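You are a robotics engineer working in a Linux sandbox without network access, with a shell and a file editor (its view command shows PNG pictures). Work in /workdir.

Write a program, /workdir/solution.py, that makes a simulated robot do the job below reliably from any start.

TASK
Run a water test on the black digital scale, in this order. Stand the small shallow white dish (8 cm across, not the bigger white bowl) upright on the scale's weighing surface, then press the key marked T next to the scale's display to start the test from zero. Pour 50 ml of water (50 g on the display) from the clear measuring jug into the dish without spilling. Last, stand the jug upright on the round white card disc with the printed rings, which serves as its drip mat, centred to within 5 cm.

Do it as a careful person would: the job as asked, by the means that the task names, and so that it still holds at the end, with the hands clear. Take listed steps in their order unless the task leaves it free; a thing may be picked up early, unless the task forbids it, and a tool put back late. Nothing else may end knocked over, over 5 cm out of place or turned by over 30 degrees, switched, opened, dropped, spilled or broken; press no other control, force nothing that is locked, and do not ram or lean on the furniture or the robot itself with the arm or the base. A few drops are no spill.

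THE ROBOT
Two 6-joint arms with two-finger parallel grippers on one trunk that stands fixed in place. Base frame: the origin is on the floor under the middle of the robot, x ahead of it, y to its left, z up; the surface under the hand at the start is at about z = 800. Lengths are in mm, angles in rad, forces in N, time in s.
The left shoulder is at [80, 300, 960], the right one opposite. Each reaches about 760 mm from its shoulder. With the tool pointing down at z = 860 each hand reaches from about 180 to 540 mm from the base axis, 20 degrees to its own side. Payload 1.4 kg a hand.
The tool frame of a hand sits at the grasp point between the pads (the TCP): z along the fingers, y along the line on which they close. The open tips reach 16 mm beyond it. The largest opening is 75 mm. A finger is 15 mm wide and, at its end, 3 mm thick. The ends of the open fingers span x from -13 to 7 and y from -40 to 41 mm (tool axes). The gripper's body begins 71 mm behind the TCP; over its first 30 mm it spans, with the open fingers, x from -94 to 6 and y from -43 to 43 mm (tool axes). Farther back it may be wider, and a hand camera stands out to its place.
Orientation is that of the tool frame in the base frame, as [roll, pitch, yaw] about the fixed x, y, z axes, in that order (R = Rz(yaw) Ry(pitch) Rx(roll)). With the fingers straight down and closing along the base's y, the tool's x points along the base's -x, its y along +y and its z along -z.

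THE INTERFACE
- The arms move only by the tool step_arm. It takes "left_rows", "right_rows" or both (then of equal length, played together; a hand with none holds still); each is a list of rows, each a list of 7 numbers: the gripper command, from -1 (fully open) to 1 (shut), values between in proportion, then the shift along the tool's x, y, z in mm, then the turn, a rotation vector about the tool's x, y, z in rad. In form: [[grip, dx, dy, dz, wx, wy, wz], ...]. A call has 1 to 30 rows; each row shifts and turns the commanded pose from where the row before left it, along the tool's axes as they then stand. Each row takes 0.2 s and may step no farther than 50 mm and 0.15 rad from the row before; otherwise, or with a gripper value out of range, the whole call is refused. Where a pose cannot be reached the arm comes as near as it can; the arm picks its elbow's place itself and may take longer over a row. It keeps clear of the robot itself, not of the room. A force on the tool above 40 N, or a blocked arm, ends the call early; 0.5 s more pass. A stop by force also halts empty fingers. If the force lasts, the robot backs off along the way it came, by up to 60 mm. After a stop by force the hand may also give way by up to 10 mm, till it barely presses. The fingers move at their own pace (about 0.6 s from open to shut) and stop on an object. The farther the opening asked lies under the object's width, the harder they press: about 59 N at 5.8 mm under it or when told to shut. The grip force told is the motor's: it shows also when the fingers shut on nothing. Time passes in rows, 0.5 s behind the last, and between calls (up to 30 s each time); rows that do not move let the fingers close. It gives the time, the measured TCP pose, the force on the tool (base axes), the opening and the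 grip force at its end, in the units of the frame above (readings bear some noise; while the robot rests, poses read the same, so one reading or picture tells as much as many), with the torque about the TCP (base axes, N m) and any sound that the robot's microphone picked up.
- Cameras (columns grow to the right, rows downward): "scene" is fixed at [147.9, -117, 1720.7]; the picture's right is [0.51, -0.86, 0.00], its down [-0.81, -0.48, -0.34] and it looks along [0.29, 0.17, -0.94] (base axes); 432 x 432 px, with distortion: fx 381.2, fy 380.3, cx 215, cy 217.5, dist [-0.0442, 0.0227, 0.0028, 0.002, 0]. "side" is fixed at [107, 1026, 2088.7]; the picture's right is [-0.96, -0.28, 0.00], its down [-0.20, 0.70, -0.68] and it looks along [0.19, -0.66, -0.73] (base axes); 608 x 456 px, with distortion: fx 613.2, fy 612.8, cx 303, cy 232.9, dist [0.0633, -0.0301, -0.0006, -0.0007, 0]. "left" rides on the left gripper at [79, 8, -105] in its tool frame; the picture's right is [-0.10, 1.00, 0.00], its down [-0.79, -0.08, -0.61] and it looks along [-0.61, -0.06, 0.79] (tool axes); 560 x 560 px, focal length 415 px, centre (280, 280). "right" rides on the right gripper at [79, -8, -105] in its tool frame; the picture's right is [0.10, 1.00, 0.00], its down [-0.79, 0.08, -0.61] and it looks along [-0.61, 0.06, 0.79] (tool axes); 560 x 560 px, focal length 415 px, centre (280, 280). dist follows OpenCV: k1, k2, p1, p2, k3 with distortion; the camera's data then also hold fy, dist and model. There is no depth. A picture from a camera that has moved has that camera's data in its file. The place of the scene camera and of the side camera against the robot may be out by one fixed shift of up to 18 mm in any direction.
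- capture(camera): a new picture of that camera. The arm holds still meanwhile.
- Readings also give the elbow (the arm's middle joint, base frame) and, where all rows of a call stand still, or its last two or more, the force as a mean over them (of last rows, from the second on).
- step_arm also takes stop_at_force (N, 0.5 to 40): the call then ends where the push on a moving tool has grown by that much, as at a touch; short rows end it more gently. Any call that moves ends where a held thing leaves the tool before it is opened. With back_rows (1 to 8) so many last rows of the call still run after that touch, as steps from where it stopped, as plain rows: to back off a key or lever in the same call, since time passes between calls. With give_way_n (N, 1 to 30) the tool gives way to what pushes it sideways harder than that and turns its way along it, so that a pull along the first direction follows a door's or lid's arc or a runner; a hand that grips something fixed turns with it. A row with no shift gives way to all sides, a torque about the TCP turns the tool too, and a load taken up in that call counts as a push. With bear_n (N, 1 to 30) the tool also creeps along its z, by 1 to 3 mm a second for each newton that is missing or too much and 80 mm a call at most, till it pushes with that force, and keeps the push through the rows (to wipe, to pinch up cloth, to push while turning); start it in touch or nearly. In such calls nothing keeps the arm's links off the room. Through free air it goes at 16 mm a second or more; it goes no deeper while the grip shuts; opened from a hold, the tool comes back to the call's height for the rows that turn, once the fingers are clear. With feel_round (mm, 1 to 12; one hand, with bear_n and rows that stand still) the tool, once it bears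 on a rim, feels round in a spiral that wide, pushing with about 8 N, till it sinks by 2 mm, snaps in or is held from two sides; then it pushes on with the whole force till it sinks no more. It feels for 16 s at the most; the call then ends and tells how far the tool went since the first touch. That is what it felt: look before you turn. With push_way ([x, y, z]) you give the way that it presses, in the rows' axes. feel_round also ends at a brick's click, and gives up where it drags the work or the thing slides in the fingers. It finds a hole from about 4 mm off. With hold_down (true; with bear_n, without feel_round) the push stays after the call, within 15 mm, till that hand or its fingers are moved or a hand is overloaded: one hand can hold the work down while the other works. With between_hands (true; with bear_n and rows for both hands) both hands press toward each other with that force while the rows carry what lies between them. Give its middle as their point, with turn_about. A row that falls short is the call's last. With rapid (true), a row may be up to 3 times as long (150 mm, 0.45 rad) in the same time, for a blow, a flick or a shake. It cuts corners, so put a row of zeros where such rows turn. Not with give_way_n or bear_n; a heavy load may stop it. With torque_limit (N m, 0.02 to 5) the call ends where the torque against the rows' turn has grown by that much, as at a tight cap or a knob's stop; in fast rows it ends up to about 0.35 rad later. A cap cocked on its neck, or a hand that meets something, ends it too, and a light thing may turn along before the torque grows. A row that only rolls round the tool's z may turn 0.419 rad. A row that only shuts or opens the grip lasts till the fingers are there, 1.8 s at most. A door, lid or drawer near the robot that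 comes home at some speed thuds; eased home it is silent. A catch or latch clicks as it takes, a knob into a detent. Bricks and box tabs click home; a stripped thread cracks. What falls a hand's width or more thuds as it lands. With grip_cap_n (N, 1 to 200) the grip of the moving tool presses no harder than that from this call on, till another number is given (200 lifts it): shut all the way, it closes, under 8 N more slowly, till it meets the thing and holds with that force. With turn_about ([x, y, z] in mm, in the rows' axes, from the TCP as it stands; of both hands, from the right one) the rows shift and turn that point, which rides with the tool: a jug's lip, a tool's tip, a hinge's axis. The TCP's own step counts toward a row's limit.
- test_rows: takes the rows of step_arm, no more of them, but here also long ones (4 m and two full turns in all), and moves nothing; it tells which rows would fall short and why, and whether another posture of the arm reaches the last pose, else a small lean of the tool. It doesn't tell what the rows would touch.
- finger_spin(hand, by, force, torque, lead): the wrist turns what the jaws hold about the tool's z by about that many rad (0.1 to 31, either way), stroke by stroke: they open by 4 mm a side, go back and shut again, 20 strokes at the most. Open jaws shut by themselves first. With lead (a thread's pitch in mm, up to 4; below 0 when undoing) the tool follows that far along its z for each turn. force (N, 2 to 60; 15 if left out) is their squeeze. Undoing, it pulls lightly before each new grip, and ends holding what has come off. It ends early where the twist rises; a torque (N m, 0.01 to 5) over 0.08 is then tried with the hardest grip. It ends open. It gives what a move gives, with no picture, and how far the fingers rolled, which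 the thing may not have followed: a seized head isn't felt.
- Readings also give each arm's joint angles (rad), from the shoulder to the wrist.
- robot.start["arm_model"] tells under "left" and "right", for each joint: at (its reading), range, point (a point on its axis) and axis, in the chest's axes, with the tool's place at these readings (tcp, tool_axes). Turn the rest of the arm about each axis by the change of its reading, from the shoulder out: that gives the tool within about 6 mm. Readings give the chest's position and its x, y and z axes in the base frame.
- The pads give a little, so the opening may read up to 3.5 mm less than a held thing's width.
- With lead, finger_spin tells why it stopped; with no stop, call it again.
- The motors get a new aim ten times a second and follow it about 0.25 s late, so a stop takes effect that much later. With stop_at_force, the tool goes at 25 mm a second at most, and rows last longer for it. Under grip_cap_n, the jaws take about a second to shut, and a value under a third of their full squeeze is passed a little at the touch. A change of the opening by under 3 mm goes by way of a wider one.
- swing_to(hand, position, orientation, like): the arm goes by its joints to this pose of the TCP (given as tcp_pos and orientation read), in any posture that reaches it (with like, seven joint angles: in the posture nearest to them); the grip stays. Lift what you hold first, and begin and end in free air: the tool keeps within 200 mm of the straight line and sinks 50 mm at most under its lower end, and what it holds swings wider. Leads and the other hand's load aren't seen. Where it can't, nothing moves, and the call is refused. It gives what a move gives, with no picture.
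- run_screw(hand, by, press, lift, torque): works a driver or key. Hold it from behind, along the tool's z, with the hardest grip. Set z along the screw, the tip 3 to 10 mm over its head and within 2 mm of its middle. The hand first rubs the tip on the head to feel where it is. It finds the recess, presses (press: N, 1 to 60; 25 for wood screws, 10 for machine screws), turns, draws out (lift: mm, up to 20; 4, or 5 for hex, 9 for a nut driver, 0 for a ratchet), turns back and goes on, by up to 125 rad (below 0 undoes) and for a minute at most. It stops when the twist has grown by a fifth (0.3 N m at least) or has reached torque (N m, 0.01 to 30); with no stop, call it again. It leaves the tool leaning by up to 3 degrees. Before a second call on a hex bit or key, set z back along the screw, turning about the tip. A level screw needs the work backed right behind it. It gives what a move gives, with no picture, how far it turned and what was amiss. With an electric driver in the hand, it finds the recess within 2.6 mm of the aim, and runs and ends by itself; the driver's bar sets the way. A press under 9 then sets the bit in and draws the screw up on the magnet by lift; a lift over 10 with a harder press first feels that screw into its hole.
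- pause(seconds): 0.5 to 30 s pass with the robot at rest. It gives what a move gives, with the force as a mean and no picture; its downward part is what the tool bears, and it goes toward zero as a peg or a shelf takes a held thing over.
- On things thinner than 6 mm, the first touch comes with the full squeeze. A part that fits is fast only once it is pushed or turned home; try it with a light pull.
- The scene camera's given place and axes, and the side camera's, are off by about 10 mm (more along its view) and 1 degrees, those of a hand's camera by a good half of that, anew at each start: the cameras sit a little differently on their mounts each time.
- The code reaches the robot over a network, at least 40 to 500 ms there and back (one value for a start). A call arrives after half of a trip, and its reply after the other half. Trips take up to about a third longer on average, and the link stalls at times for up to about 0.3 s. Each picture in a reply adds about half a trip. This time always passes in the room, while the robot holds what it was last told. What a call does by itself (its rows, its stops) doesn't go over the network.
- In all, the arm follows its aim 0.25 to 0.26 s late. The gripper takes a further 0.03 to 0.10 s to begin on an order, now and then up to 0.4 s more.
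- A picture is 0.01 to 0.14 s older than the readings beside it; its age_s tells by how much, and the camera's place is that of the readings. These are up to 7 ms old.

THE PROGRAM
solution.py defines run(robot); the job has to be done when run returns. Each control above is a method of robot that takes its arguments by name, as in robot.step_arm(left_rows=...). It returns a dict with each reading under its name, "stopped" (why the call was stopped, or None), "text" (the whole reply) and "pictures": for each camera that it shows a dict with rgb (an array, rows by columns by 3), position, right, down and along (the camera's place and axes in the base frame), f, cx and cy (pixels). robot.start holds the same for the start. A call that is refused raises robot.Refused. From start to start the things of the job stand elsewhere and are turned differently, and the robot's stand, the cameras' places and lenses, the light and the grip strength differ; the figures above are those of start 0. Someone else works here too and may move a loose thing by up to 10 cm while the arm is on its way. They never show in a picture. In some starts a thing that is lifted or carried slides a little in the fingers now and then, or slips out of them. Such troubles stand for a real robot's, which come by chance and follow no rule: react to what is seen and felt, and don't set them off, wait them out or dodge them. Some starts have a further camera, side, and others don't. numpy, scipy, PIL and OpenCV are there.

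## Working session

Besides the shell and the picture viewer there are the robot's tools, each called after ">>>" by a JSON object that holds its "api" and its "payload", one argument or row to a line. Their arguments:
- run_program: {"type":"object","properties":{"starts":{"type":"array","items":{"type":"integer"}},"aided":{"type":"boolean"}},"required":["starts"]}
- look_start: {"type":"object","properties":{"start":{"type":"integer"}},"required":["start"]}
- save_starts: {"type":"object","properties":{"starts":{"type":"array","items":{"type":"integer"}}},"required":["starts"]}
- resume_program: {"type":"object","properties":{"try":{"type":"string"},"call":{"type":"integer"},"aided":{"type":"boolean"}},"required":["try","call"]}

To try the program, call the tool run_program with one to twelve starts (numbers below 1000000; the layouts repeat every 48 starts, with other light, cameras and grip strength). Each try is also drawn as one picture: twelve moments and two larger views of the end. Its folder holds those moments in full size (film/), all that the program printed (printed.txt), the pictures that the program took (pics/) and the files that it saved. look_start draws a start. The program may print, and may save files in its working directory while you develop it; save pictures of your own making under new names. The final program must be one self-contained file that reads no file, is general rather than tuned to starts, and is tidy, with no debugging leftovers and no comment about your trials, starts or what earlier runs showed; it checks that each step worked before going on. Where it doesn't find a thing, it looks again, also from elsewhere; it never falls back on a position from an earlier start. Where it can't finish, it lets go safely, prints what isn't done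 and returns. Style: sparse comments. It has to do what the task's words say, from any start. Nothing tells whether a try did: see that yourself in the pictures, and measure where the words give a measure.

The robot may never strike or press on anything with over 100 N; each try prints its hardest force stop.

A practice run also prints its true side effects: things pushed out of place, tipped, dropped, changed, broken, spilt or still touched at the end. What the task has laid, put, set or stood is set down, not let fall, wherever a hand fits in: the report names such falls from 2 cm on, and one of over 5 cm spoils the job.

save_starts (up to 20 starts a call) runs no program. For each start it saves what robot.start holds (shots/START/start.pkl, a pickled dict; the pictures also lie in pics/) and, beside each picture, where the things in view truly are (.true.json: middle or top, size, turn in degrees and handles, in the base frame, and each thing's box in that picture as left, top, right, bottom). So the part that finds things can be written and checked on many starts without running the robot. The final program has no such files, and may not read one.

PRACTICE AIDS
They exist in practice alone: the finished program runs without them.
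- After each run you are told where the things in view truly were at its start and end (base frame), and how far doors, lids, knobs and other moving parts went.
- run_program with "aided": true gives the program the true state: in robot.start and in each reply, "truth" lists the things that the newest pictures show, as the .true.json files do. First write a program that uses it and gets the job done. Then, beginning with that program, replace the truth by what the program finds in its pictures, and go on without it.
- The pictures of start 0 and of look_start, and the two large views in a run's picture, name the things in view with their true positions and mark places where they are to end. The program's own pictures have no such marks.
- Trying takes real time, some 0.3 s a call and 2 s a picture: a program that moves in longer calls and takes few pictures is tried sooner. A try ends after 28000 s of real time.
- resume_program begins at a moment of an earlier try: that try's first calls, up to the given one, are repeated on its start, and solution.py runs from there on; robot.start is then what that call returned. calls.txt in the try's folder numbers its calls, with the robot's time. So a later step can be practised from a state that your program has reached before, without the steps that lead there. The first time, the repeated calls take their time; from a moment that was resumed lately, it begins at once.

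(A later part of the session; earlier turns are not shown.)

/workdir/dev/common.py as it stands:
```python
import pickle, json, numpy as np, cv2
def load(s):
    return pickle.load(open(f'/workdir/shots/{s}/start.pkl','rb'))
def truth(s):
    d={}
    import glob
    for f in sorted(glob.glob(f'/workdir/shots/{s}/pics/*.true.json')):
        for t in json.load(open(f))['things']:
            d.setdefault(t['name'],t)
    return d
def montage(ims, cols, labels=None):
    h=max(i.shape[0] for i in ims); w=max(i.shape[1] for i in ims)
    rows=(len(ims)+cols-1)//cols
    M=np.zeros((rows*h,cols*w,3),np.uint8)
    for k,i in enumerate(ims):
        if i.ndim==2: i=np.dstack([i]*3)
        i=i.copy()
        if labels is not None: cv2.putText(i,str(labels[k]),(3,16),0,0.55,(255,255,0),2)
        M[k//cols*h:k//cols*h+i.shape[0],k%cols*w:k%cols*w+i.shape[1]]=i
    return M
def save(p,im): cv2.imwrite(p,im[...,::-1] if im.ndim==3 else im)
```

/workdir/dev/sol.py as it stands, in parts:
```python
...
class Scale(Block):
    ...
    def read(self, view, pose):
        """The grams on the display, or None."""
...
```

View /tmp/m.png

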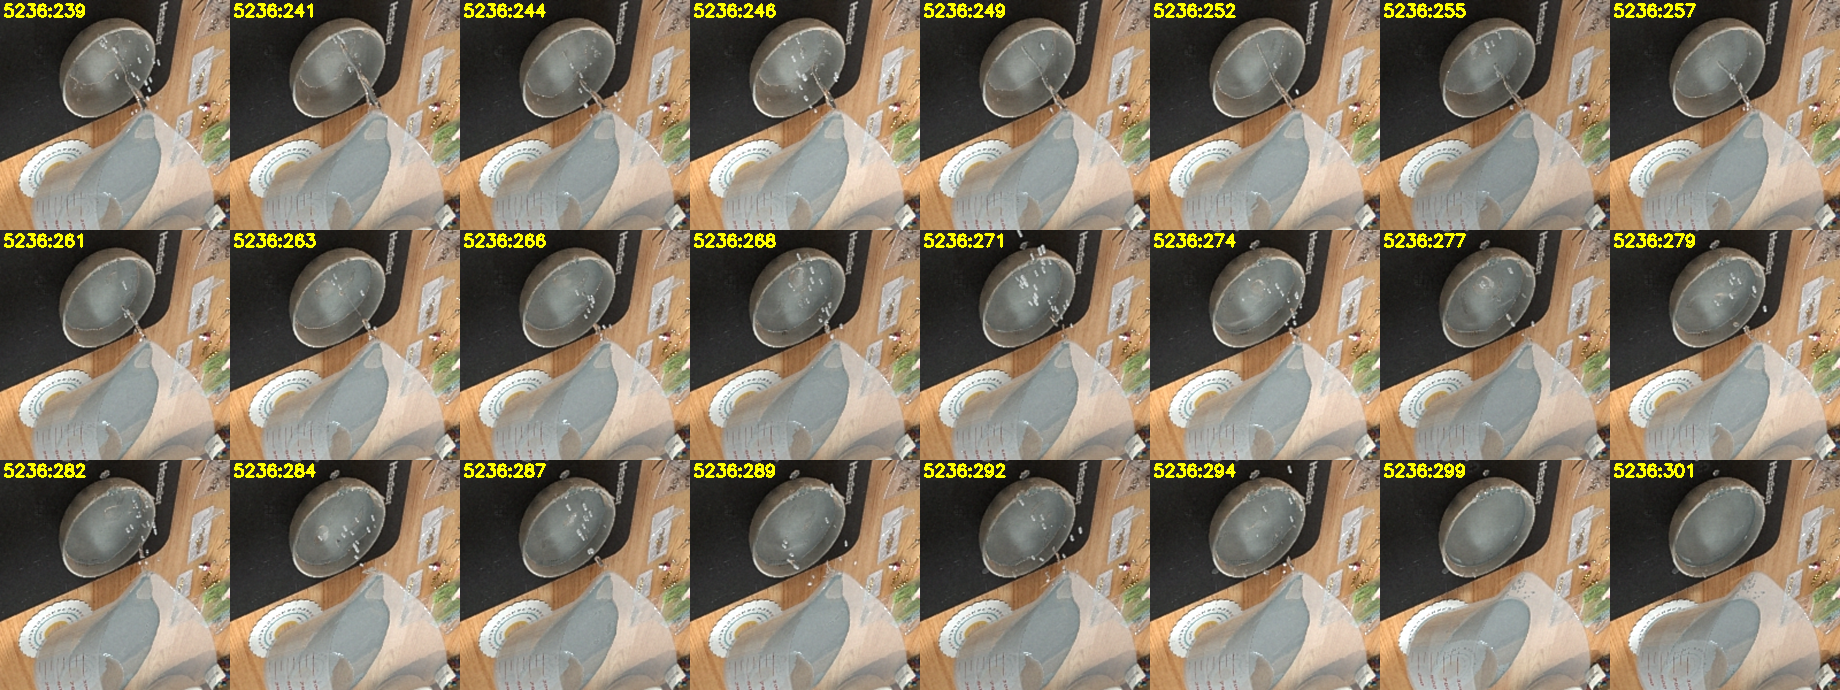

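>>> {"api": "run_program", "payload": {
  "starts": [5281,5330,5399,5446]
}}

```text
start 5281: the program ran to its end; ended at 379 s after 227 calls; force stops 0; side effects: none; picture: runs/071_start5281/film.png
truly, at the start (base frame, mm): dip dish middle [405.0, 281.0, 815.0], turned -5.0 degrees; kitchen scale pan top [658.0, 90.0, 818.0], turned -90.0 degrees; kitchen scale tare button middle [554.0, 35.0, 819.0], slid to -0.0 (shut 0.0, open 2.0); measuring jug middle [479.0, -221.0, 872.0], turned 59.0 degrees; braiding disc middle [719.0, -103.0, 801.0], turned 177.0 degrees; gift box lid middle [645.0, 305.0, 824.0], turned -86.0 degrees; gift box middle [645.0, 305.0, 815.0], turned -86.0 degrees; spray bottle middle [405.0, 575.0, 935.0], turned -180.0 degrees; sponge middle [515.0, 575.0, 816.0]; spray bottle trigger middle [442.0, 575.0, 1025.0], turned to -0.0 degrees (shut 0.0, open 20.0); silver bangle middle [645.0, 480.0, 804.0], turned -90.0 degrees; kitchen scale middle [640.0, 90.0, 809.0], turned -90.0 degrees; resin pendant middle [713.0, 423.0, 803.0], turned -30.0 degrees; copper wire reel middle [740.0, 335.0, 810.0], turned -90.0 degrees; silver ring middle [715.0, 480.0, 803.0], turned -90.0 degrees; steel bench block middle [645.0, -520.0, 810.0], turned -85.0 degrees
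truly, at the end (base frame, mm): dip dish middle [633.0, 74.0, 833.0], turned -43.0 degrees; kitchen scale pan top [658.0, 90.0, 818.0], turned -90.0 degrees; kitchen scale tare button middle [554.0, 35.0, 819.0], slid to -0.0 (shut 0.0, open 2.0); measuring jug middle [715.0, -109.0, 874.0], turned -112.0 degrees; braiding disc middle [719.0, -103.0, 801.0], turned 177.0 degrees; spray bottle trigger middle [442.0, 575.0, 1025.0], turned to -0.0 degrees (shut 0.0, open 20.0); spray bottle middle [405.0, 575.0, 935.0], turned -180.0 degrees
truly, parts that move: kitchen scale tare button slides from 0 (shut) to 2 (open) mm: -0 at the start, -0 to 1.3 on the way, -0 at the end; spray bottle trigger turns from 0 (shut) to 20 (open) degrees: -0 at the start, -0 to -0 on the way, -0 at the end; tweezer leg turns from 0 (shut) to 8 (open) degrees: -0 at the start, -0 to -0 on the way, -0 at the end; amber bracelet first link turns from 0 (shut) to 100 (open) degrees: -0 at the start, -0 to -0 on the way, -0 at the end; green bag zip turns from 0 (shut) to 80 (open) degrees: -0 at the start, -0 to -0 on the way, -0 at the end; eye pin bag zip turns from 0 (shut) to 80 (open) degrees: -0 at the start, -0 to -0 on the way, -0 at the end; dark bracelet last link turns from 0 (shut) to 100 (open) degrees: -0 at the start, -0 to -0 on the way, -0 at the end; head pin bag zip turns from 0 (shut) to 80 (open) degrees: -0 at the start, -0 to -0 on the way, -0 at the end
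the display shows 50 g
done

start 5330: the program ran to its end; ended at 453 s after 246 calls; force stops 0; side effects: none; picture: runs/071_start5330/film.png
truly, at the start (base frame, mm): dip dish middle [471.0, 299.0, 815.0], turned -52.0 degrees; kitchen scale pan top [608.0, 90.0, 818.0], turned -90.0 degrees; kitchen scale tare button middle [504.0, 35.0, 819.0], slid to -0.0 (shut 0.0, open 2.0); measuring jug middle [363.0, -81.0, 872.0], turned 126.0 degrees; braiding disc middle [582.0, -212.0, 801.0], turned -45.0 degrees; gift box lid middle [595.0, 305.0, 824.0], turned -86.0 degrees; gift box middle [595.0, 305.0, 815.0], turned -86.0 degrees; spray bottle middle [355.0, 575.0, 935.0], turned -180.0 degrees; silver bangle middle [595.0, 480.0, 804.0], turned -90.0 degrees; sponge middle [465.0, 575.0, 816.0]; kitchen scale middle [590.0, 90.0, 809.0], turned -90.0 degrees; resin pendant middle [663.0, 423.0, 803.0], turned -30.0 degrees; copper wire reel middle [690.0, 335.0, 810.0], turned -90.0 degrees; steel bench block middle [595.0, -520.0, 810.0], turned -85.0 degrees; silver ring middle [665.0, 480.0, 803.0], turned -90.0 degrees; bead bowl middle [745.0, -360.0, 826.0], turned -90.0 degrees
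truly, at the end (base frame, mm): dip dish middle [608.0, 88.0, 833.0], turned -70.0 degrees; kitchen scale pan top [608.0, 90.0, 818.0], turned -90.0 degrees; kitchen scale tare button middle [504.0, 35.0, 819.0], slid to -0.0 (shut 0.0, open 2.0); measuring jug middle [584.0, -221.0, 874.0], turned -110.0 degrees; braiding disc middle [582.0, -212.0, 801.0], turned -45.0 degrees; spray bottle middle [355.0, 575.0, 935.0], turned -180.0 degrees
truly, parts that move: kitchen scale tare button slides from 0 (shut) to 2 (open) mm: -0 at the start, -0 to 1.7 on the way, -0 at the end; eye pin bag zip turns from 0 (shut) to 80 (open) degrees: -0 at the start, -0 to -0 on the way, -0 at the end; tweezer leg turns from 0 (shut) to 8 (open) degrees: -0 at the start, -0 to -0 on the way, -0 at the end; dark bracelet last link turns from 0 (shut) to 100 (open) degrees: -0 at the start, -0 to -0 on the way, -0 at the end; head pin bag zip turns from 0 (shut) to 80 (open) degrees: -0 at the start, -0 to -0 on the way, -0 at the end; amber bracelet first link turns from 0 (shut) to 100 (open) degrees: -0 at the start, -0 to -0 on the way, -0 at the end; green bag zip turns from 0 (shut) to 80 (open) degrees: -0 at the start, -0 to -0 on the way, -0 at the end
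the display shows 50 g
done

start 5399: the program ran to its end; ended at 463 s after 309 calls; force stops 0; side effects: none; picture: runs/071_start5399/film.png
truly, at the start (base frame, mm): dip dish middle [477.0, 258.0, 815.0], turned 9.0 degrees; kitchen scale pan top [708.0, 190.0, 818.0], turned -90.0 degrees; kitchen scale tare button middle [604.0, 135.0, 819.0], slid to -0.0 (shut 0.0, open 2.0); measuring jug middle [494.0, -212.0, 872.0], turned -90.0 degrees; braiding disc middle [689.0, -67.0, 801.0], turned -147.0 degrees; kitchen scale middle [690.0, 190.0, 809.0], turned -90.0 degrees; chasing hammer middle [423.0, -647.0, 812.0], turned 88.0 degrees; gift box lid middle [695.0, 405.0, 824.0], turned -86.0 degrees; gift box middle [695.0, 405.0, 815.0], turned -86.0 degrees; order card middle [535.0, -585.0, 800.0], turned -87.0 degrees; spray bottle middle [455.0, 675.0, 935.0], turned -180.0 degrees; steel bench block middle [695.0, -420.0, 810.0], turned -85.0 degrees; spray bottle trigger middle [492.0, 675.0, 1025.0], turned to -0.0 degrees (shut 0.0, open 20.0); silver bangle middle [695.0, 580.0, 804.0], turned -90.0 degrees; sponge middle [565.0, 675.0, 816.0]; copper wire reel middle [790.0, 435.0, 810.0], turned -90.0 degrees
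truly, at the end (base frame, mm): dip dish middle [706.0, 192.0, 833.0], turned -11.0 degrees; kitchen scale pan top [708.0, 190.0, 818.0], turned -90.0 degrees; kitchen scale tare button middle [604.0, 135.0, 819.0], slid to -0.0 (shut 0.0, open 2.0); measuring jug middle [692.0, -81.0, 874.0], turned -70.0 degrees; braiding disc middle [689.0, -67.0, 801.0], turned -147.0 degrees
truly, parts that move: kitchen scale tare button slides from 0 (shut) to 2 (open) mm: -0 at the start, -0 to 1.2 on the way, -0 at the end; spray bottle trigger turns from 0 (shut) to 20 (open) degrees: -0 at the start, -0 to -0 on the way, -0 at the end; tweezer leg turns from 0 (shut) to 8 (open) degrees: -0 at the start, -0 to -0 on the way, -0 at the end; amber bracelet first link turns from 0 (shut) to 100 (open) degrees: -0 at the start, -0 to -0 on the way, -0 at the end; head pin bag zip turns from 0 (shut) to 80 (open) degrees: -0 at the start, -0 to -0 on the way, -0 at the end; dark bracelet last link turns from 0 (shut) to 100 (open) degrees: -0 at the start, -0 to -0 on the way, -0 at the end; green bag zip turns from 0 (shut) to 80 (open) degrees: -0 at the start, -0 to -0 on the way, -0 at the end; eye pin bag zip turns from 0 (shut) to 80 (open) degrees: -0 at the start, -0 to -0 on the way, -0 at the end
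the display shows 50 g
done

start 5446: the program ran to its end; ended at 521 s after 283 calls; force stops 0; side effects: none; picture: runs/071_start5446/film.png
truly, at the start (base frame, mm): dip dish middle [518.0, 328.0, 815.0], turned -130.0 degrees; kitchen scale pan top [708.0, 90.0, 818.0], turned -90.0 degrees; kitchen scale tare button middle [604.0, 35.0, 819.0], slid to -0.0 (shut 0.0, open 2.0); measuring jug middle [455.0, -217.0, 872.0], turned 58.0 degrees; braiding disc middle [715.0, -250.0, 801.0], turned 81.0 degrees; spray bottle middle [455.0, 575.0, 935.0], turned -180.0 degrees; spray bottle trigger middle [492.0, 575.0, 1025.0], turned to -0.0 degrees (shut 0.0, open 20.0); chasing hammer middle [423.0, -747.0, 812.0], turned 88.0 degrees; order card middle [535.0, -685.0, 800.0], turned -87.0 degrees; sponge middle [565.0, 575.0, 816.0]; steel bench block middle [695.0, -520.0, 810.0], turned -85.0 degrees; copper blank middle [765.0, -525.0, 801.0], turned -90.0 degrees; leather tag middle [812.0, -474.0, 801.0], turned -96.0 degrees
truly, at the end (base frame, mm): dip dish middle [707.0, 88.0, 833.0], turned -147.0 degrees; kitchen scale pan top [708.0, 90.0, 818.0], turned -90.0 degrees; kitchen scale tare button middle [604.0, 35.0, 819.0], slid to -0.0 (shut 0.0, open 2.0); measuring jug middle [713.0, -263.0, 874.0], turned -75.0 degrees; braiding disc middle [715.0, -250.0, 801.0], turned 81.0 degrees; spray bottle trigger middle [492.0, 575.0, 1025.0], turned to -0.0 degrees (shut 0.0, open 20.0); spray bottle middle [455.0, 575.0, 935.0], turned -180.0 degrees
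truly, parts that move: kitchen scale tare button slides from 0 (shut) to 2 (open) mm: -0 at the start, -0 to 1 on the way, -0 at the end; spray bottle trigger turns from 0 (shut) to 20 (open) degrees: -0 at the start, -0 to -0 on the way, -0 at the end; tweezer leg turns from 0 (shut) to 8 (open) degrees: -0 at the start, -0 to -0 on the way, -0 at the end; head pin bag zip turns from 0 (shut) to 80 (open) degrees: -0 at the start, -0 to -0 on the way, -0 at the end; amber bracelet first link turns from 0 (shut) to 100 (open) degrees: -0 at the start, -0 to -0 on the way, -0 at the end; amber bracelet second link turns from 0 (shut) to 100 (open) degrees: -0 at the start, -0 to -0 on the way, -0 at the end; dark bracelet last link turns from 0 (shut) to 100 (open) degrees: -0 at the start, -0 to -0 on the way, -0 at the end; green bag zip turns from 0 (shut) to 80 (open) degrees: -0 at the start, -0 to -0 on the way, -0 at the end
the dish is not where it was
the display shows 51 g
done
```

```bash
cd /workdir && cat > dev/final.py <<'E'
import sys,glob; sys.path.insert(0,'/workdir/dev')
from common import *
top=[];L=[]
for run in sys.argv[1:]:
  for d in sorted(glob.glob(f'/workdir/runs/{run}*')):
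    fs=sorted((f for f in glob.glob(d+'/pics/*_left.png')),key=lambda f:int(f.split('/')[-1].split('_')[0]))
    top.append(cv2.resize(cv2.imread(fs[-1])[:380,:,::-1],None,fx=.62,fy=.62,interpolation=cv2.INTER_AREA));L.append(d.split('start')[-1])
save('/tmp/m.png',montage(top,4,L))
E
python3 dev/final.py 071
```

```text
(no output)
```

View /tmp/m.png

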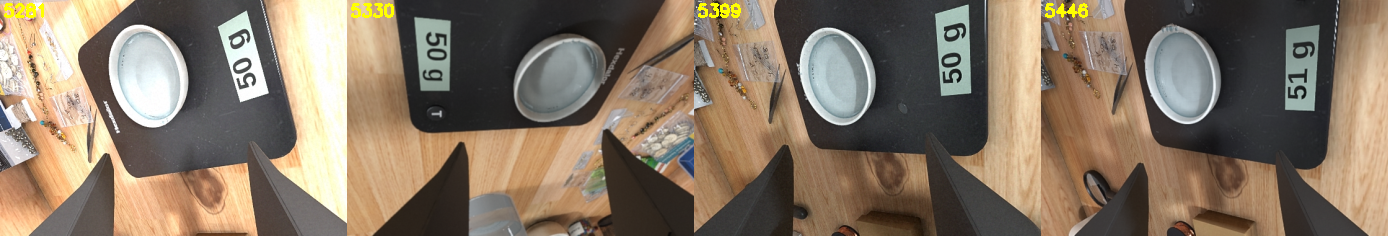

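>>> {"api": "run_program", "payload": {
  "starts": [6240,6293,6343,6392]
}}

```text
start 6240: the program ran to its end; ended at 293 s after 232 calls; force stops 0; side effects: none; picture: runs/072_start6240/film.png
truly, at the start (base frame, mm): dip dish middle [378.0, 207.0, 815.0], turned 29.0 degrees; kitchen scale pan top [658.0, 40.0, 818.0], turned -90.0 degrees; kitchen scale tare button middle [554.0, -15.0, 819.0], slid to -0.0 (shut 0.0, open 2.0); measuring jug middle [438.0, -217.0, 872.0], turned -68.0 degrees; braiding disc middle [618.0, -185.0, 801.0], turned 141.0 degrees; spray bottle middle [405.0, 525.0, 935.0], turned -180.0 degrees; gift box lid middle [645.0, 255.0, 824.0], turned -86.0 degrees; gift box middle [645.0, 255.0, 815.0], turned -86.0 degrees; sponge middle [515.0, 525.0, 816.0]; silver bangle middle [645.0, 430.0, 804.0], turned -90.0 degrees; steel bench block middle [645.0, -570.0, 810.0], turned -85.0 degrees; eye pin middle [791.0, -198.0, 801.0], turned -88.0 degrees; bead bowl middle [795.0, -410.0, 826.0], turned -90.0 degrees; eye pin middle [793.0, -204.0, 801.0], turned -87.0 degrees; resin pendant middle [713.0, 373.0, 803.0], turned -30.0 degrees; eye pin bag middle [818.0, -208.0, 801.0], turned -90.0 degrees
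truly, at the end (base frame, mm): dip dish middle [658.0, 36.0, 833.0], turned 19.0 degrees; kitchen scale pan top [658.0, 40.0, 818.0], turned -90.0 degrees; kitchen scale tare button middle [554.0, -15.0, 819.0], slid to -0.0 (shut 0.0, open 2.0); measuring jug middle [614.0, -190.0, 874.0], turned -114.0 degrees; braiding disc middle [618.0, -185.0, 801.0], turned 141.0 degrees; spray bottle middle [405.0, 525.0, 935.0], turned -180.0 degrees
truly, parts that move: kitchen scale tare button slides from 0 (shut) to 2 (open) mm: -0 at the start, -0 to 1.1 on the way, -0 at the end; eye pin bag zip turns from 0 (shut) to 80 (open) degrees: -0 at the start, -0 to -0 on the way, -0 at the end; tweezer leg turns from 0 (shut) to 8 (open) degrees: -0 at the start, -0 to -0 on the way, -0 at the end; dark bracelet last link turns from 0 (shut) to 100 (open) degrees: -0 at the start, -0 to -0 on the way, -0 at the end; green bag zip turns from 0 (shut) to 80 (open) degrees: -0 at the start, -0 to -0 on the way, -0 at the end; earring hook turns from 0 (shut) to 80 (open) degrees: 0 at the start, 0 to 0 on the way, 0 at the end; head pin bag zip turns from 0 (shut) to 80 (open) degrees: -0 at the start, -0 to -0 on the way, -0 at the end; amber bracelet first link turns from 0 (shut) to 100 (open) degrees: -0 at the start, -0 to -0 on the way, -0 at the end
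the dish is not where it was
the display shows 50 g
done

start 6293: the program ran to its end; ended at 303 s after 221 calls; force stops 0; side effects: none; picture: runs/072_start6293/film.png
truly, at the start (base frame, mm): dip dish middle [414.0, 382.0, 815.0], turned -54.0 degrees; kitchen scale pan top [608.0, 140.0, 818.0], turned -90.0 degrees; kitchen scale tare button middle [504.0, 85.0, 819.0], slid to -0.0 (shut 0.0, open 2.0); measuring jug middle [387.0, -136.0, 872.0], turned -2.0 degrees; braiding disc middle [543.0, -207.0, 801.0], turned 5.0 degrees; gift box lid middle [595.0, 355.0, 824.0], turned -86.0 degrees; gift box middle [595.0, 355.0, 815.0], turned -86.0 degrees; kitchen scale middle [590.0, 140.0, 809.0], turned -90.0 degrees; steel bench block middle [595.0, -470.0, 810.0], turned -85.0 degrees; silver bangle middle [595.0, 530.0, 804.0], turned -90.0 degrees; copper wire reel middle [690.0, 385.0, 810.0], turned -90.0 degrees; resin pendant middle [663.0, 473.0, 803.0], turned -30.0 degrees; spray bottle middle [355.0, 625.0, 935.0], turned -180.0 degrees; copper blank middle [665.0, -475.0, 801.0], turned -90.0 degrees; sponge middle [465.0, 625.0, 816.0]; rubber stamp middle [590.0, -580.0, 839.0], turned -10.0 degrees
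truly, at the end (base frame, mm): dip dish middle [602.0, 141.0, 833.0], turned -97.0 degrees; kitchen scale pan top [608.0, 140.0, 818.0], turned -90.0 degrees; kitchen scale tare button middle [504.0, 85.0, 819.0], slid to -0.0 (shut 0.0, open 2.0); measuring jug middle [546.0, -212.0, 874.0], turned -105.0 degrees; braiding disc middle [543.0, -207.0, 801.0], turned 5.0 degrees; spray bottle trigger middle [392.0, 625.0, 1025.0], turned to -0.0 degrees (shut 0.0, open 20.0); spray bottle middle [355.0, 625.0, 935.0], turned -180.0 degrees; chasing hammer middle [323.0, -697.0, 812.0], turned 88.0 degrees
truly, parts that move: kitchen scale tare button slides from 0 (shut) to 2 (open) mm: -0 at the start, -0 to 2 on the way, -0 at the end; spray bottle trigger turns from 0 (shut) to 20 (open) degrees: -0 at the start, -0 to -0 on the way, -0 at the end; tweezer leg turns from 0 (shut) to 8 (open) degrees: -0 at the start, -0 to -0 on the way, -0 at the end; eye pin bag zip turns from 0 (shut) to 80 (open) degrees: -0 at the start, -0 to -0 on the way, -0 at the end; head pin bag zip turns from 0 (shut) to 80 (open) degrees: -0 at the start, -0 to -0 on the way, -0 at the end; amber bracelet second link turns from 0 (shut) to 100 (open) degrees: -0 at the start, -0 to -0 on the way, -0 at the end; green bag zip turns from 0 (shut) to 80 (open) degrees: -0 at the start, -0 to -0 on the way, -0 at the end; dark bracelet last link turns from 0 (shut) to 100 (open) degrees: -0 at the start, -0 to -0 on the way, -0 at the end
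the dish is not where it was
the display shows 51 g
done

start 6343: the program ran to its end; ended at 388 s after 293 calls; force stops 0; side effects: none; picture: runs/072_start6343/film.png
truly, at the start (base frame, mm): dip dish middle [519.0, 234.0, 815.0], turned -76.0 degrees; kitchen scale pan top [708.0, -10.0, 818.0], turned -90.0 degrees; kitchen scale tare button middle [604.0, -65.0, 819.0], slid to -0.0 (shut 0.0, open 2.0); measuring jug middle [500.0, -213.0, 872.0], turned 159.0 degrees; braiding disc middle [755.0, -266.0, 801.0], turned 81.0 degrees; spray bottle middle [455.0, 475.0, 935.0], turned -180.0 degrees; sponge middle [565.0, 475.0, 816.0]; silver bangle middle [695.0, 380.0, 804.0], turned -90.0 degrees; gift box lid middle [695.0, 205.0, 824.0], turned -86.0 degrees; gift box middle [695.0, 205.0, 815.0], turned -86.0 degrees; resin pendant middle [763.0, 323.0, 803.0], turned -30.0 degrees; silver ring middle [765.0, 380.0, 803.0], turned -90.0 degrees; copper wire reel middle [790.0, 235.0, 810.0], turned -90.0 degrees; kitchen scale middle [690.0, -10.0, 809.0], turned -90.0 degrees
truly, at the end (base frame, mm): dip dish middle [686.0, -22.0, 833.0], turned -101.0 degrees; kitchen scale pan top [708.0, -10.0, 818.0], turned -90.0 degrees; kitchen scale tare button middle [604.0, -65.0, 819.0], slid to -0.0 (shut 0.0, open 2.0); measuring jug middle [750.0, -268.0, 874.0], turned -115.0 degrees; braiding disc middle [755.0, -266.0, 801.0], turned 81.0 degrees; spray bottle middle [455.0, 475.0, 935.0], turned -180.0 degrees
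truly, parts that move: kitchen scale tare button slides from 0 (shut) to 2 (open) mm: -0 at the start, -0 to 0.3 on the way, -0 at the end; spray bottle trigger turns from 0 (shut) to 20 (open) degrees: -0 at the start, -0 to -0 on the way, -0 at the end; tweezer leg turns from 0 (shut) to 8 (open) degrees: -0 at the start, -0 to -0 on the way, -0 at the end; head pin bag zip turns from 0 (shut) to 80 (open) degrees: -0 at the start, -0 to -0 on the way, -0 at the end; amber bracelet first link turns from 0 (shut) to 100 (open) degrees: -0 at the start, -0 to -0 on the way, -0 at the end; eye pin bag zip turns from 0 (shut) to 80 (open) degrees: -0 at the start, -0 to -0 on the way, -0 at the end; dark bracelet last link turns from 0 (shut) to 100 (open) degrees: -0 at the start, -0 to -0 on the way, -0 at the end; earring hook turns from 0 (shut) to 80 (open) degrees: 0 at the start, 0 to 0 on the way, 0 at the end
the dish is no longer where it was put
the display shows 50 g
done

start 6392: the program ran to its end; ended at 321 s after 214 calls; force stops 0; side effects: none; picture: runs/072_start6392/film.png
truly, at the start (base frame, mm): dip dish middle [460.0, 309.0, 815.0], turned 71.0 degrees; kitchen scale pan top [608.0, 90.0, 818.0], turned -90.0 degrees; kitchen scale tare button middle [504.0, 35.0, 819.0], slid to -0.0 (shut 0.0, open 2.0); measuring jug middle [486.0, -174.0, 872.0], turned -88.0 degrees; braiding disc middle [614.0, -281.0, 801.0], turned 105.0 degrees; gift box lid middle [595.0, 305.0, 824.0], turned -86.0 degrees; gift box middle [595.0, 305.0, 815.0], turned -86.0 degrees; spray bottle middle [355.0, 575.0, 935.0], turned -180.0 degrees; silver bangle middle [595.0, 480.0, 804.0], turned -90.0 degrees; kitchen scale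 middle [590.0, 90.0, 809.0], turned -90.0 degrees; resin pendant middle [663.0, 423.0, 803.0], turned -30.0 degrees; copper wire reel middle [690.0, 335.0, 810.0], turned -90.0 degrees; silver ring middle [665.0, 480.0, 803.0], turned -90.0 degrees; steel bench block middle [595.0, -520.0, 810.0], turned -85.0 degrees; chasing hammer middle [323.0, -747.0, 812.0], turned 88.0 degrees; order card middle [435.0, -685.0, 800.0], turned -87.0 degrees
truly, at the end (base frame, mm): dip dish middle [611.0, 87.0, 833.0], turned 47.0 degrees; kitchen scale pan top [608.0, 90.0, 818.0], turned -90.0 degrees; kitchen scale tare button middle [504.0, 35.0, 819.0], slid to -0.0 (shut 0.0, open 2.0); measuring jug middle [616.0, -293.0, 874.0], turned -108.0 degrees; braiding disc middle [614.0, -281.0, 801.0], turned 105.0 degrees; spray bottle middle [355.0, 575.0, 935.0], turned -180.0 degrees
truly, parts that move: kitchen scale tare button slides from 0 (shut) to 2 (open) mm: -0 at the start, -0 to 1.6 on the way, -0 at the end; spray bottle trigger turns from 0 (shut) to 20 (open) degrees: -0 at the start, -0 to -0 on the way, -0 at the end; tweezer leg turns from 0 (shut) to 8 (open) degrees: -0 at the start, -0 to -0 on the way, -0 at the end; dark bracelet last link turns from 0 (shut) to 100 (open) degrees: -0 at the start, -0 to -0 on the way, -0 at the end; eye pin bag zip turns from 0 (shut) to 80 (open) degrees: -0 at the start, -0 to -0 on the way, -0 at the end; amber bracelet first link turns from 0 (shut) to 100 (open) degrees: -0 at the start, -0 to -0 on the way, -0 at the end; green bag zip turns from 0 (shut) to 80 (open) degrees: -0 at the start, -0 to -0 on the way, -0 at the end; press lever turns from -60 (shut) to 2 (open) degrees: -60 at the start,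 -60 to -60 on the way, -60 at the end
the display shows 54 g
done
```

>>> {"api": "run_program", "payload": {
  "starts": [6441,6490,6539,6588]
}}

```text
start 6441: the program ran to its end; ended at 360 s after 215 calls; force stops 0; side effects: none; picture: runs/073_start6441/film.png
truly, at the start (base frame, mm): dip dish middle [396.0, 162.0, 815.0], turned -157.0 degrees; kitchen scale pan top [608.0, 90.0, 818.0], turned -90.0 degrees; kitchen scale tare button middle [504.0, 35.0, 819.0], slid to -0.0 (shut 0.0, open 2.0); measuring jug middle [432.0, -307.0, 872.0], turned -50.0 degrees; braiding disc middle [563.0, -108.0, 801.0], turned 149.0 degrees; gift box lid middle [595.0, 305.0, 824.0], turned -86.0 degrees; gift box middle [595.0, 305.0, 815.0], turned -86.0 degrees; eye pin middle [739.0, -144.0, 801.0], turned -90.0 degrees; spray bottle middle [355.0, 575.0, 935.0], turned -180.0 degrees; silver bangle middle [595.0, 480.0, 804.0], turned -90.0 degrees; crimp bead packet middle [745.0, -96.0, 802.0], turned -90.0 degrees; sponge middle [465.0, 575.0, 816.0]; eye pin bag middle [768.0, -158.0, 801.0], turned -90.0 degrees; kitchen scale middle [590.0, 90.0, 809.0], turned -90.0 degrees; resin pendant middle [663.0, 423.0, 803.0], turned -30.0 degrees; copper wire reel middle [690.0, 335.0, 810.0], turned -90.0 degrees
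truly, at the end (base frame, mm): dip dish middle [610.0, 91.0, 833.0], turned -158.0 degrees; kitchen scale pan top [608.0, 90.0, 818.0], turned -90.0 degrees; kitchen scale tare button middle [504.0, 35.0, 819.0], slid to -0.0 (shut 0.0, open 2.0); measuring jug middle [562.0, -118.0, 874.0], turned -108.0 degrees; braiding disc middle [563.0, -108.0, 801.0], turned 149.0 degrees; spray bottle middle [355.0, 575.0, 935.0], turned -180.0 degrees
truly, parts that move: kitchen scale tare button slides from 0 (shut) to 2 (open) mm: -0 at the start, -0 to 1.9 on the way, -0 at the end; eye pin bag zip turns from 0 (shut) to 80 (open) degrees: -0 at the start, -0 to -0 on the way, -0 at the end; dark bracelet last link turns from 0 (shut) to 100 (open) degrees: -0 at the start, -0 to -0 on the way, -0 at the end; tweezer leg turns from 0 (shut) to 8 (open) degrees: -0 at the start, -0 to -0 on the way, -0 at the end; earring hook turns from 0 (shut) to 80 (open) degrees: 0 at the start, 0 to 0 on the way, 0 at the end; green bag zip turns from 0 (shut) to 80 (open) degrees: -0 at the start, -0 to -0 on the way, -0 at the end; head pin bag zip turns from 0 (shut) to 80 (open) degrees: -0 at the start, -0 to -0 on the way, -0 at the end; amber bracelet first link turns from 0 (shut) to 100 (open) degrees: -0 at the start, -0 to -0 on the way, -0 at the end
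the left arm was stopped: stopped in row 21 (left hand): the held thing left the tool; the commanded pose is now the measured one
the display shows 50 g
done

start 6490: the program ran to its end; ended at 306 s after 212 calls; force stops 0; side effects: none; picture: runs/073_start6490/film.png
truly, at the start (base frame, mm): dip dish middle [456.0, 262.0, 815.0], turned 26.0 degrees; kitchen scale pan top [658.0, 40.0, 818.0], turned -90.0 degrees; kitchen scale tare button middle [554.0, -15.0, 819.0], slid to -0.0 (shut 0.0, open 2.0); measuring jug middle [514.0, -364.0, 872.0], turned -118.0 degrees; braiding disc middle [698.0, -135.0, 801.0], turned -57.0 degrees; spray bottle middle [405.0, 525.0, 935.0], turned -180.0 degrees; gift box lid middle [645.0, 255.0, 824.0], turned -86.0 degrees; sponge middle [515.0, 525.0, 816.0]; gift box middle [645.0, 255.0, 815.0], turned -86.0 degrees; silver bangle middle [645.0, 430.0, 804.0], turned -90.0 degrees; resin pendant middle [713.0, 373.0, 803.0], turned -30.0 degrees; copper wire reel middle [740.0, 285.0, 810.0], turned -90.0 degrees; silver ring middle [715.0, 430.0, 803.0], turned -90.0 degrees; kitchen scale middle [640.0, 40.0, 809.0], turned -90.0 degrees; steel bench block middle [645.0, -570.0, 810.0], turned -85.0 degrees
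truly, at the end (base frame, mm): dip dish middle [651.0, 44.0, 833.0], turned -7.0 degrees; kitchen scale pan top [658.0, 40.0, 818.0], turned -90.0 degrees; kitchen scale tare button middle [554.0, -15.0, 819.0], slid to -0.0 (shut 0.0, open 2.0); measuring jug middle [695.0, -145.0, 874.0], turned -114.0 degrees; braiding disc middle [698.0, -135.0, 801.0], turned -57.0 degrees; spray bottle middle [405.0, 525.0, 935.0], turned -180.0 degrees
truly, parts that move: kitchen scale tare button slides from 0 (shut) to 2 (open) mm: -0 at the start, -0 to 1.1 on the way, -0 at the end; eye pin bag zip turns from 0 (shut) to 80 (open) degrees: -0 at the start, -0 to -0 on the way, -0 at the end; tweezer leg turns from 0 (shut) to 8 (open) degrees: -0 at the start, -0 to -0 on the way, -0 at the end; amber bracelet first link turns from 0 (shut) to 100 (open) degrees: -0 at the start, -0 to -0 on the way, -0 at the end; amber bracelet second link turns from 0 (shut) to 100 (open) degrees: -0 at the start, -0 to -0 on the way, -0 at the end; dark bracelet last link turns from 0 (shut) to 100 (open) degrees: -0 at the start, -0 to -0 on the way, -0 at the end; green bag zip turns from 0 (shut) to 80 (open) degrees: -0 at the start, -0 to -0 on the way, -0 at the end; head pin bag zip turns from 0 (shut) to 80 (open) degrees: -0 at the start, -0 to -0 on the way, -0 at the end
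the display shows 50 g
done

start 6539: the program ran to its end; ended at 337 s after 227 calls; force stops 0; side effects: none; picture: runs/073_start6539/film.png
truly, at the start (base frame, mm): dip dish middle [388.0, 248.0, 815.0], turned -114.0 degrees; kitchen scale pan top [608.0, 90.0, 818.0], turned -90.0 degrees; kitchen scale tare button middle [504.0, 35.0, 819.0], slid to -0.0 (shut 0.0, open 2.0); measuring jug middle [435.0, -162.0, 872.0], turned -136.0 degrees; braiding disc middle [644.0, -118.0, 801.0], turned 11.0 degrees; gift box lid middle [595.0, 305.0, 824.0], turned -86.0 degrees; gift box middle [595.0, 305.0, 815.0], turned -86.0 degrees; silver bangle middle [595.0, 480.0, 804.0], turned -90.0 degrees; spray bottle middle [355.0, 575.0, 935.0], turned -180.0 degrees; sponge middle [465.0, 575.0, 816.0]; kitchen scale middle [590.0, 90.0, 809.0], turned -90.0 degrees; resin pendant middle [663.0, 423.0, 803.0], turned -30.0 degrees; copper wire reel middle [690.0, 335.0, 810.0], turned -90.0 degrees; spray bottle trigger middle [392.0, 575.0, 1025.0], turned to -0.0 degrees (shut 0.0, open 20.0); silver ring middle [665.0, 480.0, 803.0], turned -90.0 degrees; bead bowl middle [745.0, -360.0, 826.0], turned -90.0 degrees
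truly, at the end (base frame, mm): dip dish middle [606.0, 88.0, 833.0], turned -127.0 degrees; kitchen scale pan top [608.0, 90.0, 818.0], turned -90.0 degrees; kitchen scale tare button middle [504.0, 35.0, 819.0], slid to -0.0 (shut 0.0, open 2.0); measuring jug middle [636.0, -126.0, 874.0], turned -101.0 degrees; braiding disc middle [644.0, -118.0, 801.0], turned 11.0 degrees; spray bottle trigger middle [392.0, 575.0, 1025.0], turned to -0.0 degrees (shut 0.0, open 20.0); spray bottle middle [355.0, 575.0, 935.0], turned -180.0 degrees
truly, parts that move: kitchen scale tare button slides from 0 (shut) to 2 (open) mm: -0 at the start, -0 to 1.5 on the way, -0 at the end; spray bottle trigger turns from 0 (shut) to 20 (open) degrees: -0 at the start, -0 to -0 on the way, -0 at the end; tweezer leg turns from 0 (shut) to 8 (open) degrees: -0 at the start, -0 to -0 on the way, -0 at the end; eye pin bag zip turns from 0 (shut) to 80 (open) degrees: -0 at the start, -0 to -0 on the way, -0 at the end; dark bracelet last link turns from 0 (shut) to 100 (open) degrees: -0 at the start, -0 to -0 on the way, -0 at the end; amber bracelet first link turns from 0 (shut) to 100 (open) degrees: -0 at the start, -0 to -0 on the way, -0 at the end; amber bracelet second link turns from 0 (shut) to 100 (open) degrees: -0 at the start, -0 to -0 on the way, -0 at the end; green bag zip turns from 0 (shut) to 80 (open) degrees: -0 at the start, -0 to -0 on the way, -0 at the end
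the display shows 50 g
done

start 6588: the program ran to its end; ended at 334 s after 269 calls; force stops 0; side effects: none; picture: runs/073_start6588/film.png
truly, at the start (base frame, mm): dip dish middle [459.0, 302.0, 815.0], turned 152.0 degrees; kitchen scale pan top [658.0, 40.0, 818.0], turned -90.0 degrees; kitchen scale tare button middle [554.0, -15.0, 819.0], slid to -0.0 (shut 0.0, open 2.0); measuring jug middle [484.0, -260.0, 872.0], turned -8.0 degrees; braiding disc middle [713.0, -109.0, 801.0], turned -83.0 degrees; spray bottle middle [405.0, 525.0, 935.0], turned -180.0 degrees; gift box lid middle [645.0, 255.0, 824.0], turned -86.0 degrees; gift box middle [645.0, 255.0, 815.0], turned -86.0 degrees; sponge middle [515.0, 525.0, 816.0]; spray bottle trigger middle [442.0, 525.0, 1025.0], turned to -0.0 degrees (shut 0.0, open 20.0); silver bangle middle [645.0, 430.0, 804.0], turned -90.0 degrees; resin pendant middle [713.0, 373.0, 803.0], turned -30.0 degrees; copper wire reel middle [740.0, 285.0, 810.0], turned -90.0 degrees; silver ring middle [715.0, 430.0, 803.0], turned -90.0 degrees; kitchen scale middle [640.0, 40.0, 809.0], turned -90.0 degrees
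truly, at the end (base frame, mm): dip dish middle [647.0, 32.0, 833.0], turned 113.0 degrees; kitchen scale pan top [658.0, 40.0, 818.0], turned -90.0 degrees; kitchen scale tare button middle [554.0, -15.0, 819.0], slid to -0.0 (shut 0.0, open 2.0); measuring jug middle [710.0, -112.0, 874.0], turned -100.0 degrees; braiding disc middle [713.0, -109.0, 801.0], turned -83.0 degrees; spray bottle trigger middle [442.0, 525.0, 1025.0], turned to -0.0 degrees (shut 0.0, open 20.0); spray bottle middle [405.0, 525.0, 935.0], turned -180.0 degrees
truly, parts that move: kitchen scale tare button slides from 0 (shut) to 2 (open) mm: -0 at the start, -0 to 1.4 on the way, -0 at the end; spray bottle trigger turns from 0 (shut) to 20 (open) degrees: -0 at the start, -0 to -0 on the way, -0 at the end; tweezer leg turns from 0 (shut) to 8 (open) degrees: -0 at the start, -0 to -0 on the way, -0 at the end; head pin bag zip turns from 0 (shut) to 80 (open) degrees: -0 at the start, -0 to -0 on the way, -0 at the end; amber bracelet first link turns from 0 (shut) to 100 (open) degrees: -0 at the start, -0 to -0 on the way, -0 at the end; amber bracelet second link turns from 0 (shut) to 100 (open) degrees: -0 at the start, -0 to -0 on the way, -0 at the end; eye pin bag zip turns from 0 (shut) to 80 (open) degrees: -0 at the start, -0 to -0 on the way, -0 at the end; dark bracelet last link turns from 0 (shut) to 100 (open) degrees: -0 at the start, -0 to -0 on the way, -0 at the end
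the display shows 50 g
done
```

```bash
cd /workdir && python3 dev/final.py 072 073; cat > dev/doselog.py <<'E'
"readings during the pour of an unaided run, re-read from its pictures"
import sys,glob,json; sys.path.insert(0,'/workdir/dev')
from common import *
import itertools
d=glob.glob(f'/workdir/runs/{sys.argv[1]}*')[0]
fs=sorted(glob.glob(d+'/pics/*.png'),key=lambda f:int(f.split('/')[-1].split('_')[0]))
key=lambda f:(f.split('_')[-1],tuple(np.round(np.array(json.load(open(f[:-4]+'.json')).get('position',[0,0,0]))/30)))
g=max((list(v) for k,v in itertools.groupby(fs,key)),key=len)
print(g[0],len(g),json.load(open(g[0][:-4]+'.json')))
calls=[l.split() for l in open(d+'/calls.txt')]
off=len([f for f in fs])-sum(c[3].startswith('capture') for c in calls)
print(len(fs),off)
print(' '.join(f'{c[0]}:{c[1]}{c[3][0]}' for c in calls[-95:-20]))
E
python3 dev/doselog.py 072_start6392
```

```text
/workdir/runs/072_start6392/pics/146_left.png 39 {'position': [486.4, 363.4, 1152.3], 'right': [0.9188, -0.0212, 0.3941], 'down': [-0.3703, -0.392, 0.8422], 'along': [0.1367, -0.9197, -0.368], 'f': 415.2, 'cx': 280.0, 'cy': 280.0, 'age_s': 0.026}
88 4
120:211.2s 121:212.3s 122:212.5c 123:219.3s 124:219.5c 125:221.6s 126:221.8c 127:222.3c 128:223.7s 129:224.6s 130:224.8c 131:225.9s 132:226.1c 133:227.1s 134:227.3c 135:228.4s 136:228.6c 137:229.6s 138:229.8c 139:230.9s 140:231.1c 141:232.2s 142:232.3c 143:233.4s 144:233.6c 145:234.6s 146:234.8c 147:235.9s 148:236.1c 149:237.1s 150:237.3c 151:238.3s 152:238.5c 153:239.6s 154:239.8c 155:240.1c 156:240.4c 157:240.8c 158:241.1c 159:242.2s 160:242.4c 161:242.7c 162:243.1c 163:243.4c 164:244.5s 165:244.7c 166:245.0c 167:245.3c 168:245.7c 169:246.7s 170:246.9c 171:247.2c 172:247.6c 173:247.9c 174:248.9s 175:249.1c 176:249.5c 177:249.8c 178:251.2s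 179:253.6s 180:253.8c 181:254.1c 182:254.4c 183:256.3s 184:260.6s 185:267.6s 186:269.5s 187:272.9s 188:276.2s 189:277.3s 190:277.5c 191:280.0s 192:281.1s 193:281.3c 194:284.3s
```

View /tmp/m.png

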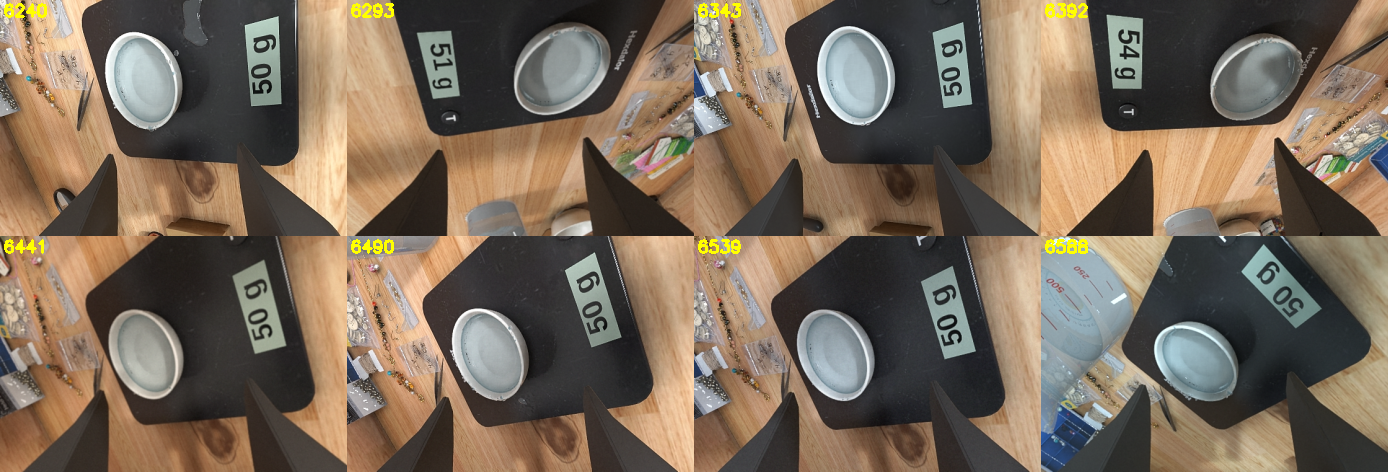

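```bash
cd /workdir && cat > dev/disp.py <<'E'
"display close-ups during the pour of an unaided run: disp.py RUN first"
import sys,glob,json; sys.path.insert(0,'/workdir/dev')
from common import *
import itertools
d=glob.glob(f'/workdir/runs/{sys.argv[1]}*')[0]
fs=sorted(glob.glob(d+'/pics/*.png'),key=lambda f:int(f.split('/')[-1].split('_')[0]))
calls=[l.split() for l in open(d+'/calls.txt')]
caps=[(c,calls[i-1][3][0]) for i,c in enumerate(calls) if c[3].startswith('capture')]
T=dict(zip(fs[len(fs)-len(caps):],caps))
key=lambda f:(f.split('_')[-1],tuple(np.round(np.array(json.load(open(f[:-4]+'.json')).get('position',[0,0,0]))/30)))
g=max((list(v) for k,v in itertools.groupby(fs,key)),key=len)[int(sys.argv[2]):int(sys.argv[3]) if len(sys.argv)>3 else None]
I=np.array([cv2.imread(f)[...,::-1] for f in g]);F=np.float32(I[0])
gr=cv2.GaussianBlur((F[...,1]-(F[...,0]+F[...,2])/2)*(F[...,1]>F[...,0]),(0,0),12);gr[260:]=-99
y,x=np.unravel_index(np.argmax(gr),gr.shape);y=np.clip(y,55,500);x=np.clip(x,55,500)
save('/tmp/m.png',montage([im[y-55:y+55,x-55:x+55] for im in I],14,[T[f][0][1]+('S' if T[f][1]=='s' else '') for f in g]))
E
python3 dev/disp.py 072_start6392 12
```

```text
(no output)
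```

View /tmp/m.png

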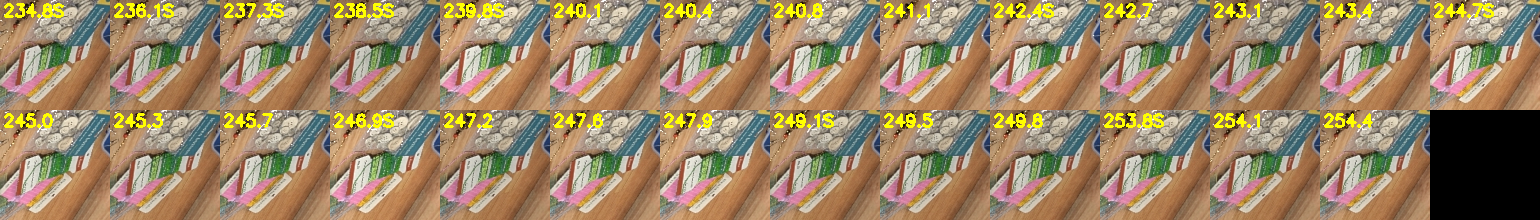

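```bash
cd /workdir && cat dev/simdose.py
```

```text
"toy check of the dosing logic"
import sol,numpy as np
def trial(seed):
    r=np.random.default_rng(seed);trip=r.uniform(.04,.5)+.03;onset=r.uniform(51,55);k=r.uniform(.8,1.2);gpd=r.uniform(17,23)
    class S: t=0;tilt=38;g=0;cmd=[(-1,38)];hist=[0.];slow=0;peak=0
    def adv(dt):
        end=S.t+dt
        while S.t<end:
            S.t+=.02;c=[x for t,x in S.cmd if t<=S.t-.25][-1]
            if abs(c-S.tilt)>.4: S.tilt=c+np.sign(c-S.tilt)*r.uniform(-.1,.3)
            h=gpd*(S.tilt-onset)-S.g;q=max(k*(h/10)**1.5,.8) if h>0 else 0;S.g+=q*.02;S.hist.append(S.g);S.slow+=.02*(0<q<1.8);S.peak=max(S.peak,q)
    def half(): adv(trip/2*(1+r.exponential(.2))+(r.random()<.03)*r.uniform(0,.3))
    class A:
        reply={'clock':0}
    def tip(*t):
        half()
        for x in t: S.cmd.append((S.t+.1,x));adv(.2)
        adv(.5);A.reply={'clock':S.t};half()
    class J(sol.Job):
        def __init__(j): j.right=A;j.grams,j.dry_tilt,j.cycles=0,40,[]
        def weigh(j,*a):
            half();g=round(S.hist[max(len(S.hist)-1-int((.3+r.uniform(.01,.14))/.02),0)]+r.normal(0,.25));half();half();adv(.05);return max(g,0)
    j=J();n=0
    for _ in range(3):
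        if j.grams<48: j.dose(tip);adv(2);j.grams=j.weigh();n+=1
    return trip,j.grams,n,S.slow,S.peak
R=np.array([trial(s) for s in range(400)])
for lo,hi in((0,.2),(.2,.35),(.35,.6)):
    a=R[(R[:,0]>lo)&(R[:,0]<=hi)];print(lo,np.percentile(a[:,1],[0,5,25,50,75,95,100]),'topups',(a[:,2]>1).mean().round(2),'trickle',np.percentile(a[:,3],[50,95]).round(1),'peak',np.percentile(a[:,4],[50,95]).round(1))
```

```bash
cd /workdir && python3 - <<'E'
s=open('dev/disp.py').read()
s=s.replace("gr=cv2.GaussianBlur((F[...,1]-(F[...,0]+F[...,2])/2)*(F[...,1]>F[...,0]),(0,0),12);gr[260:]=-99","gr=cv2.GaussianBlur(np.abs(np.float32(I[-1])-F).mean(-1)*(cv2.GaussianBlur(F[...,1]-F[...,0],(0,0),3)>0),(0,0),12);gr[220:]=-99")
open('dev/disp.py','w').write(s)
E
python3 dev/disp.py 072_start6392 12
```

```text
(no output)
```

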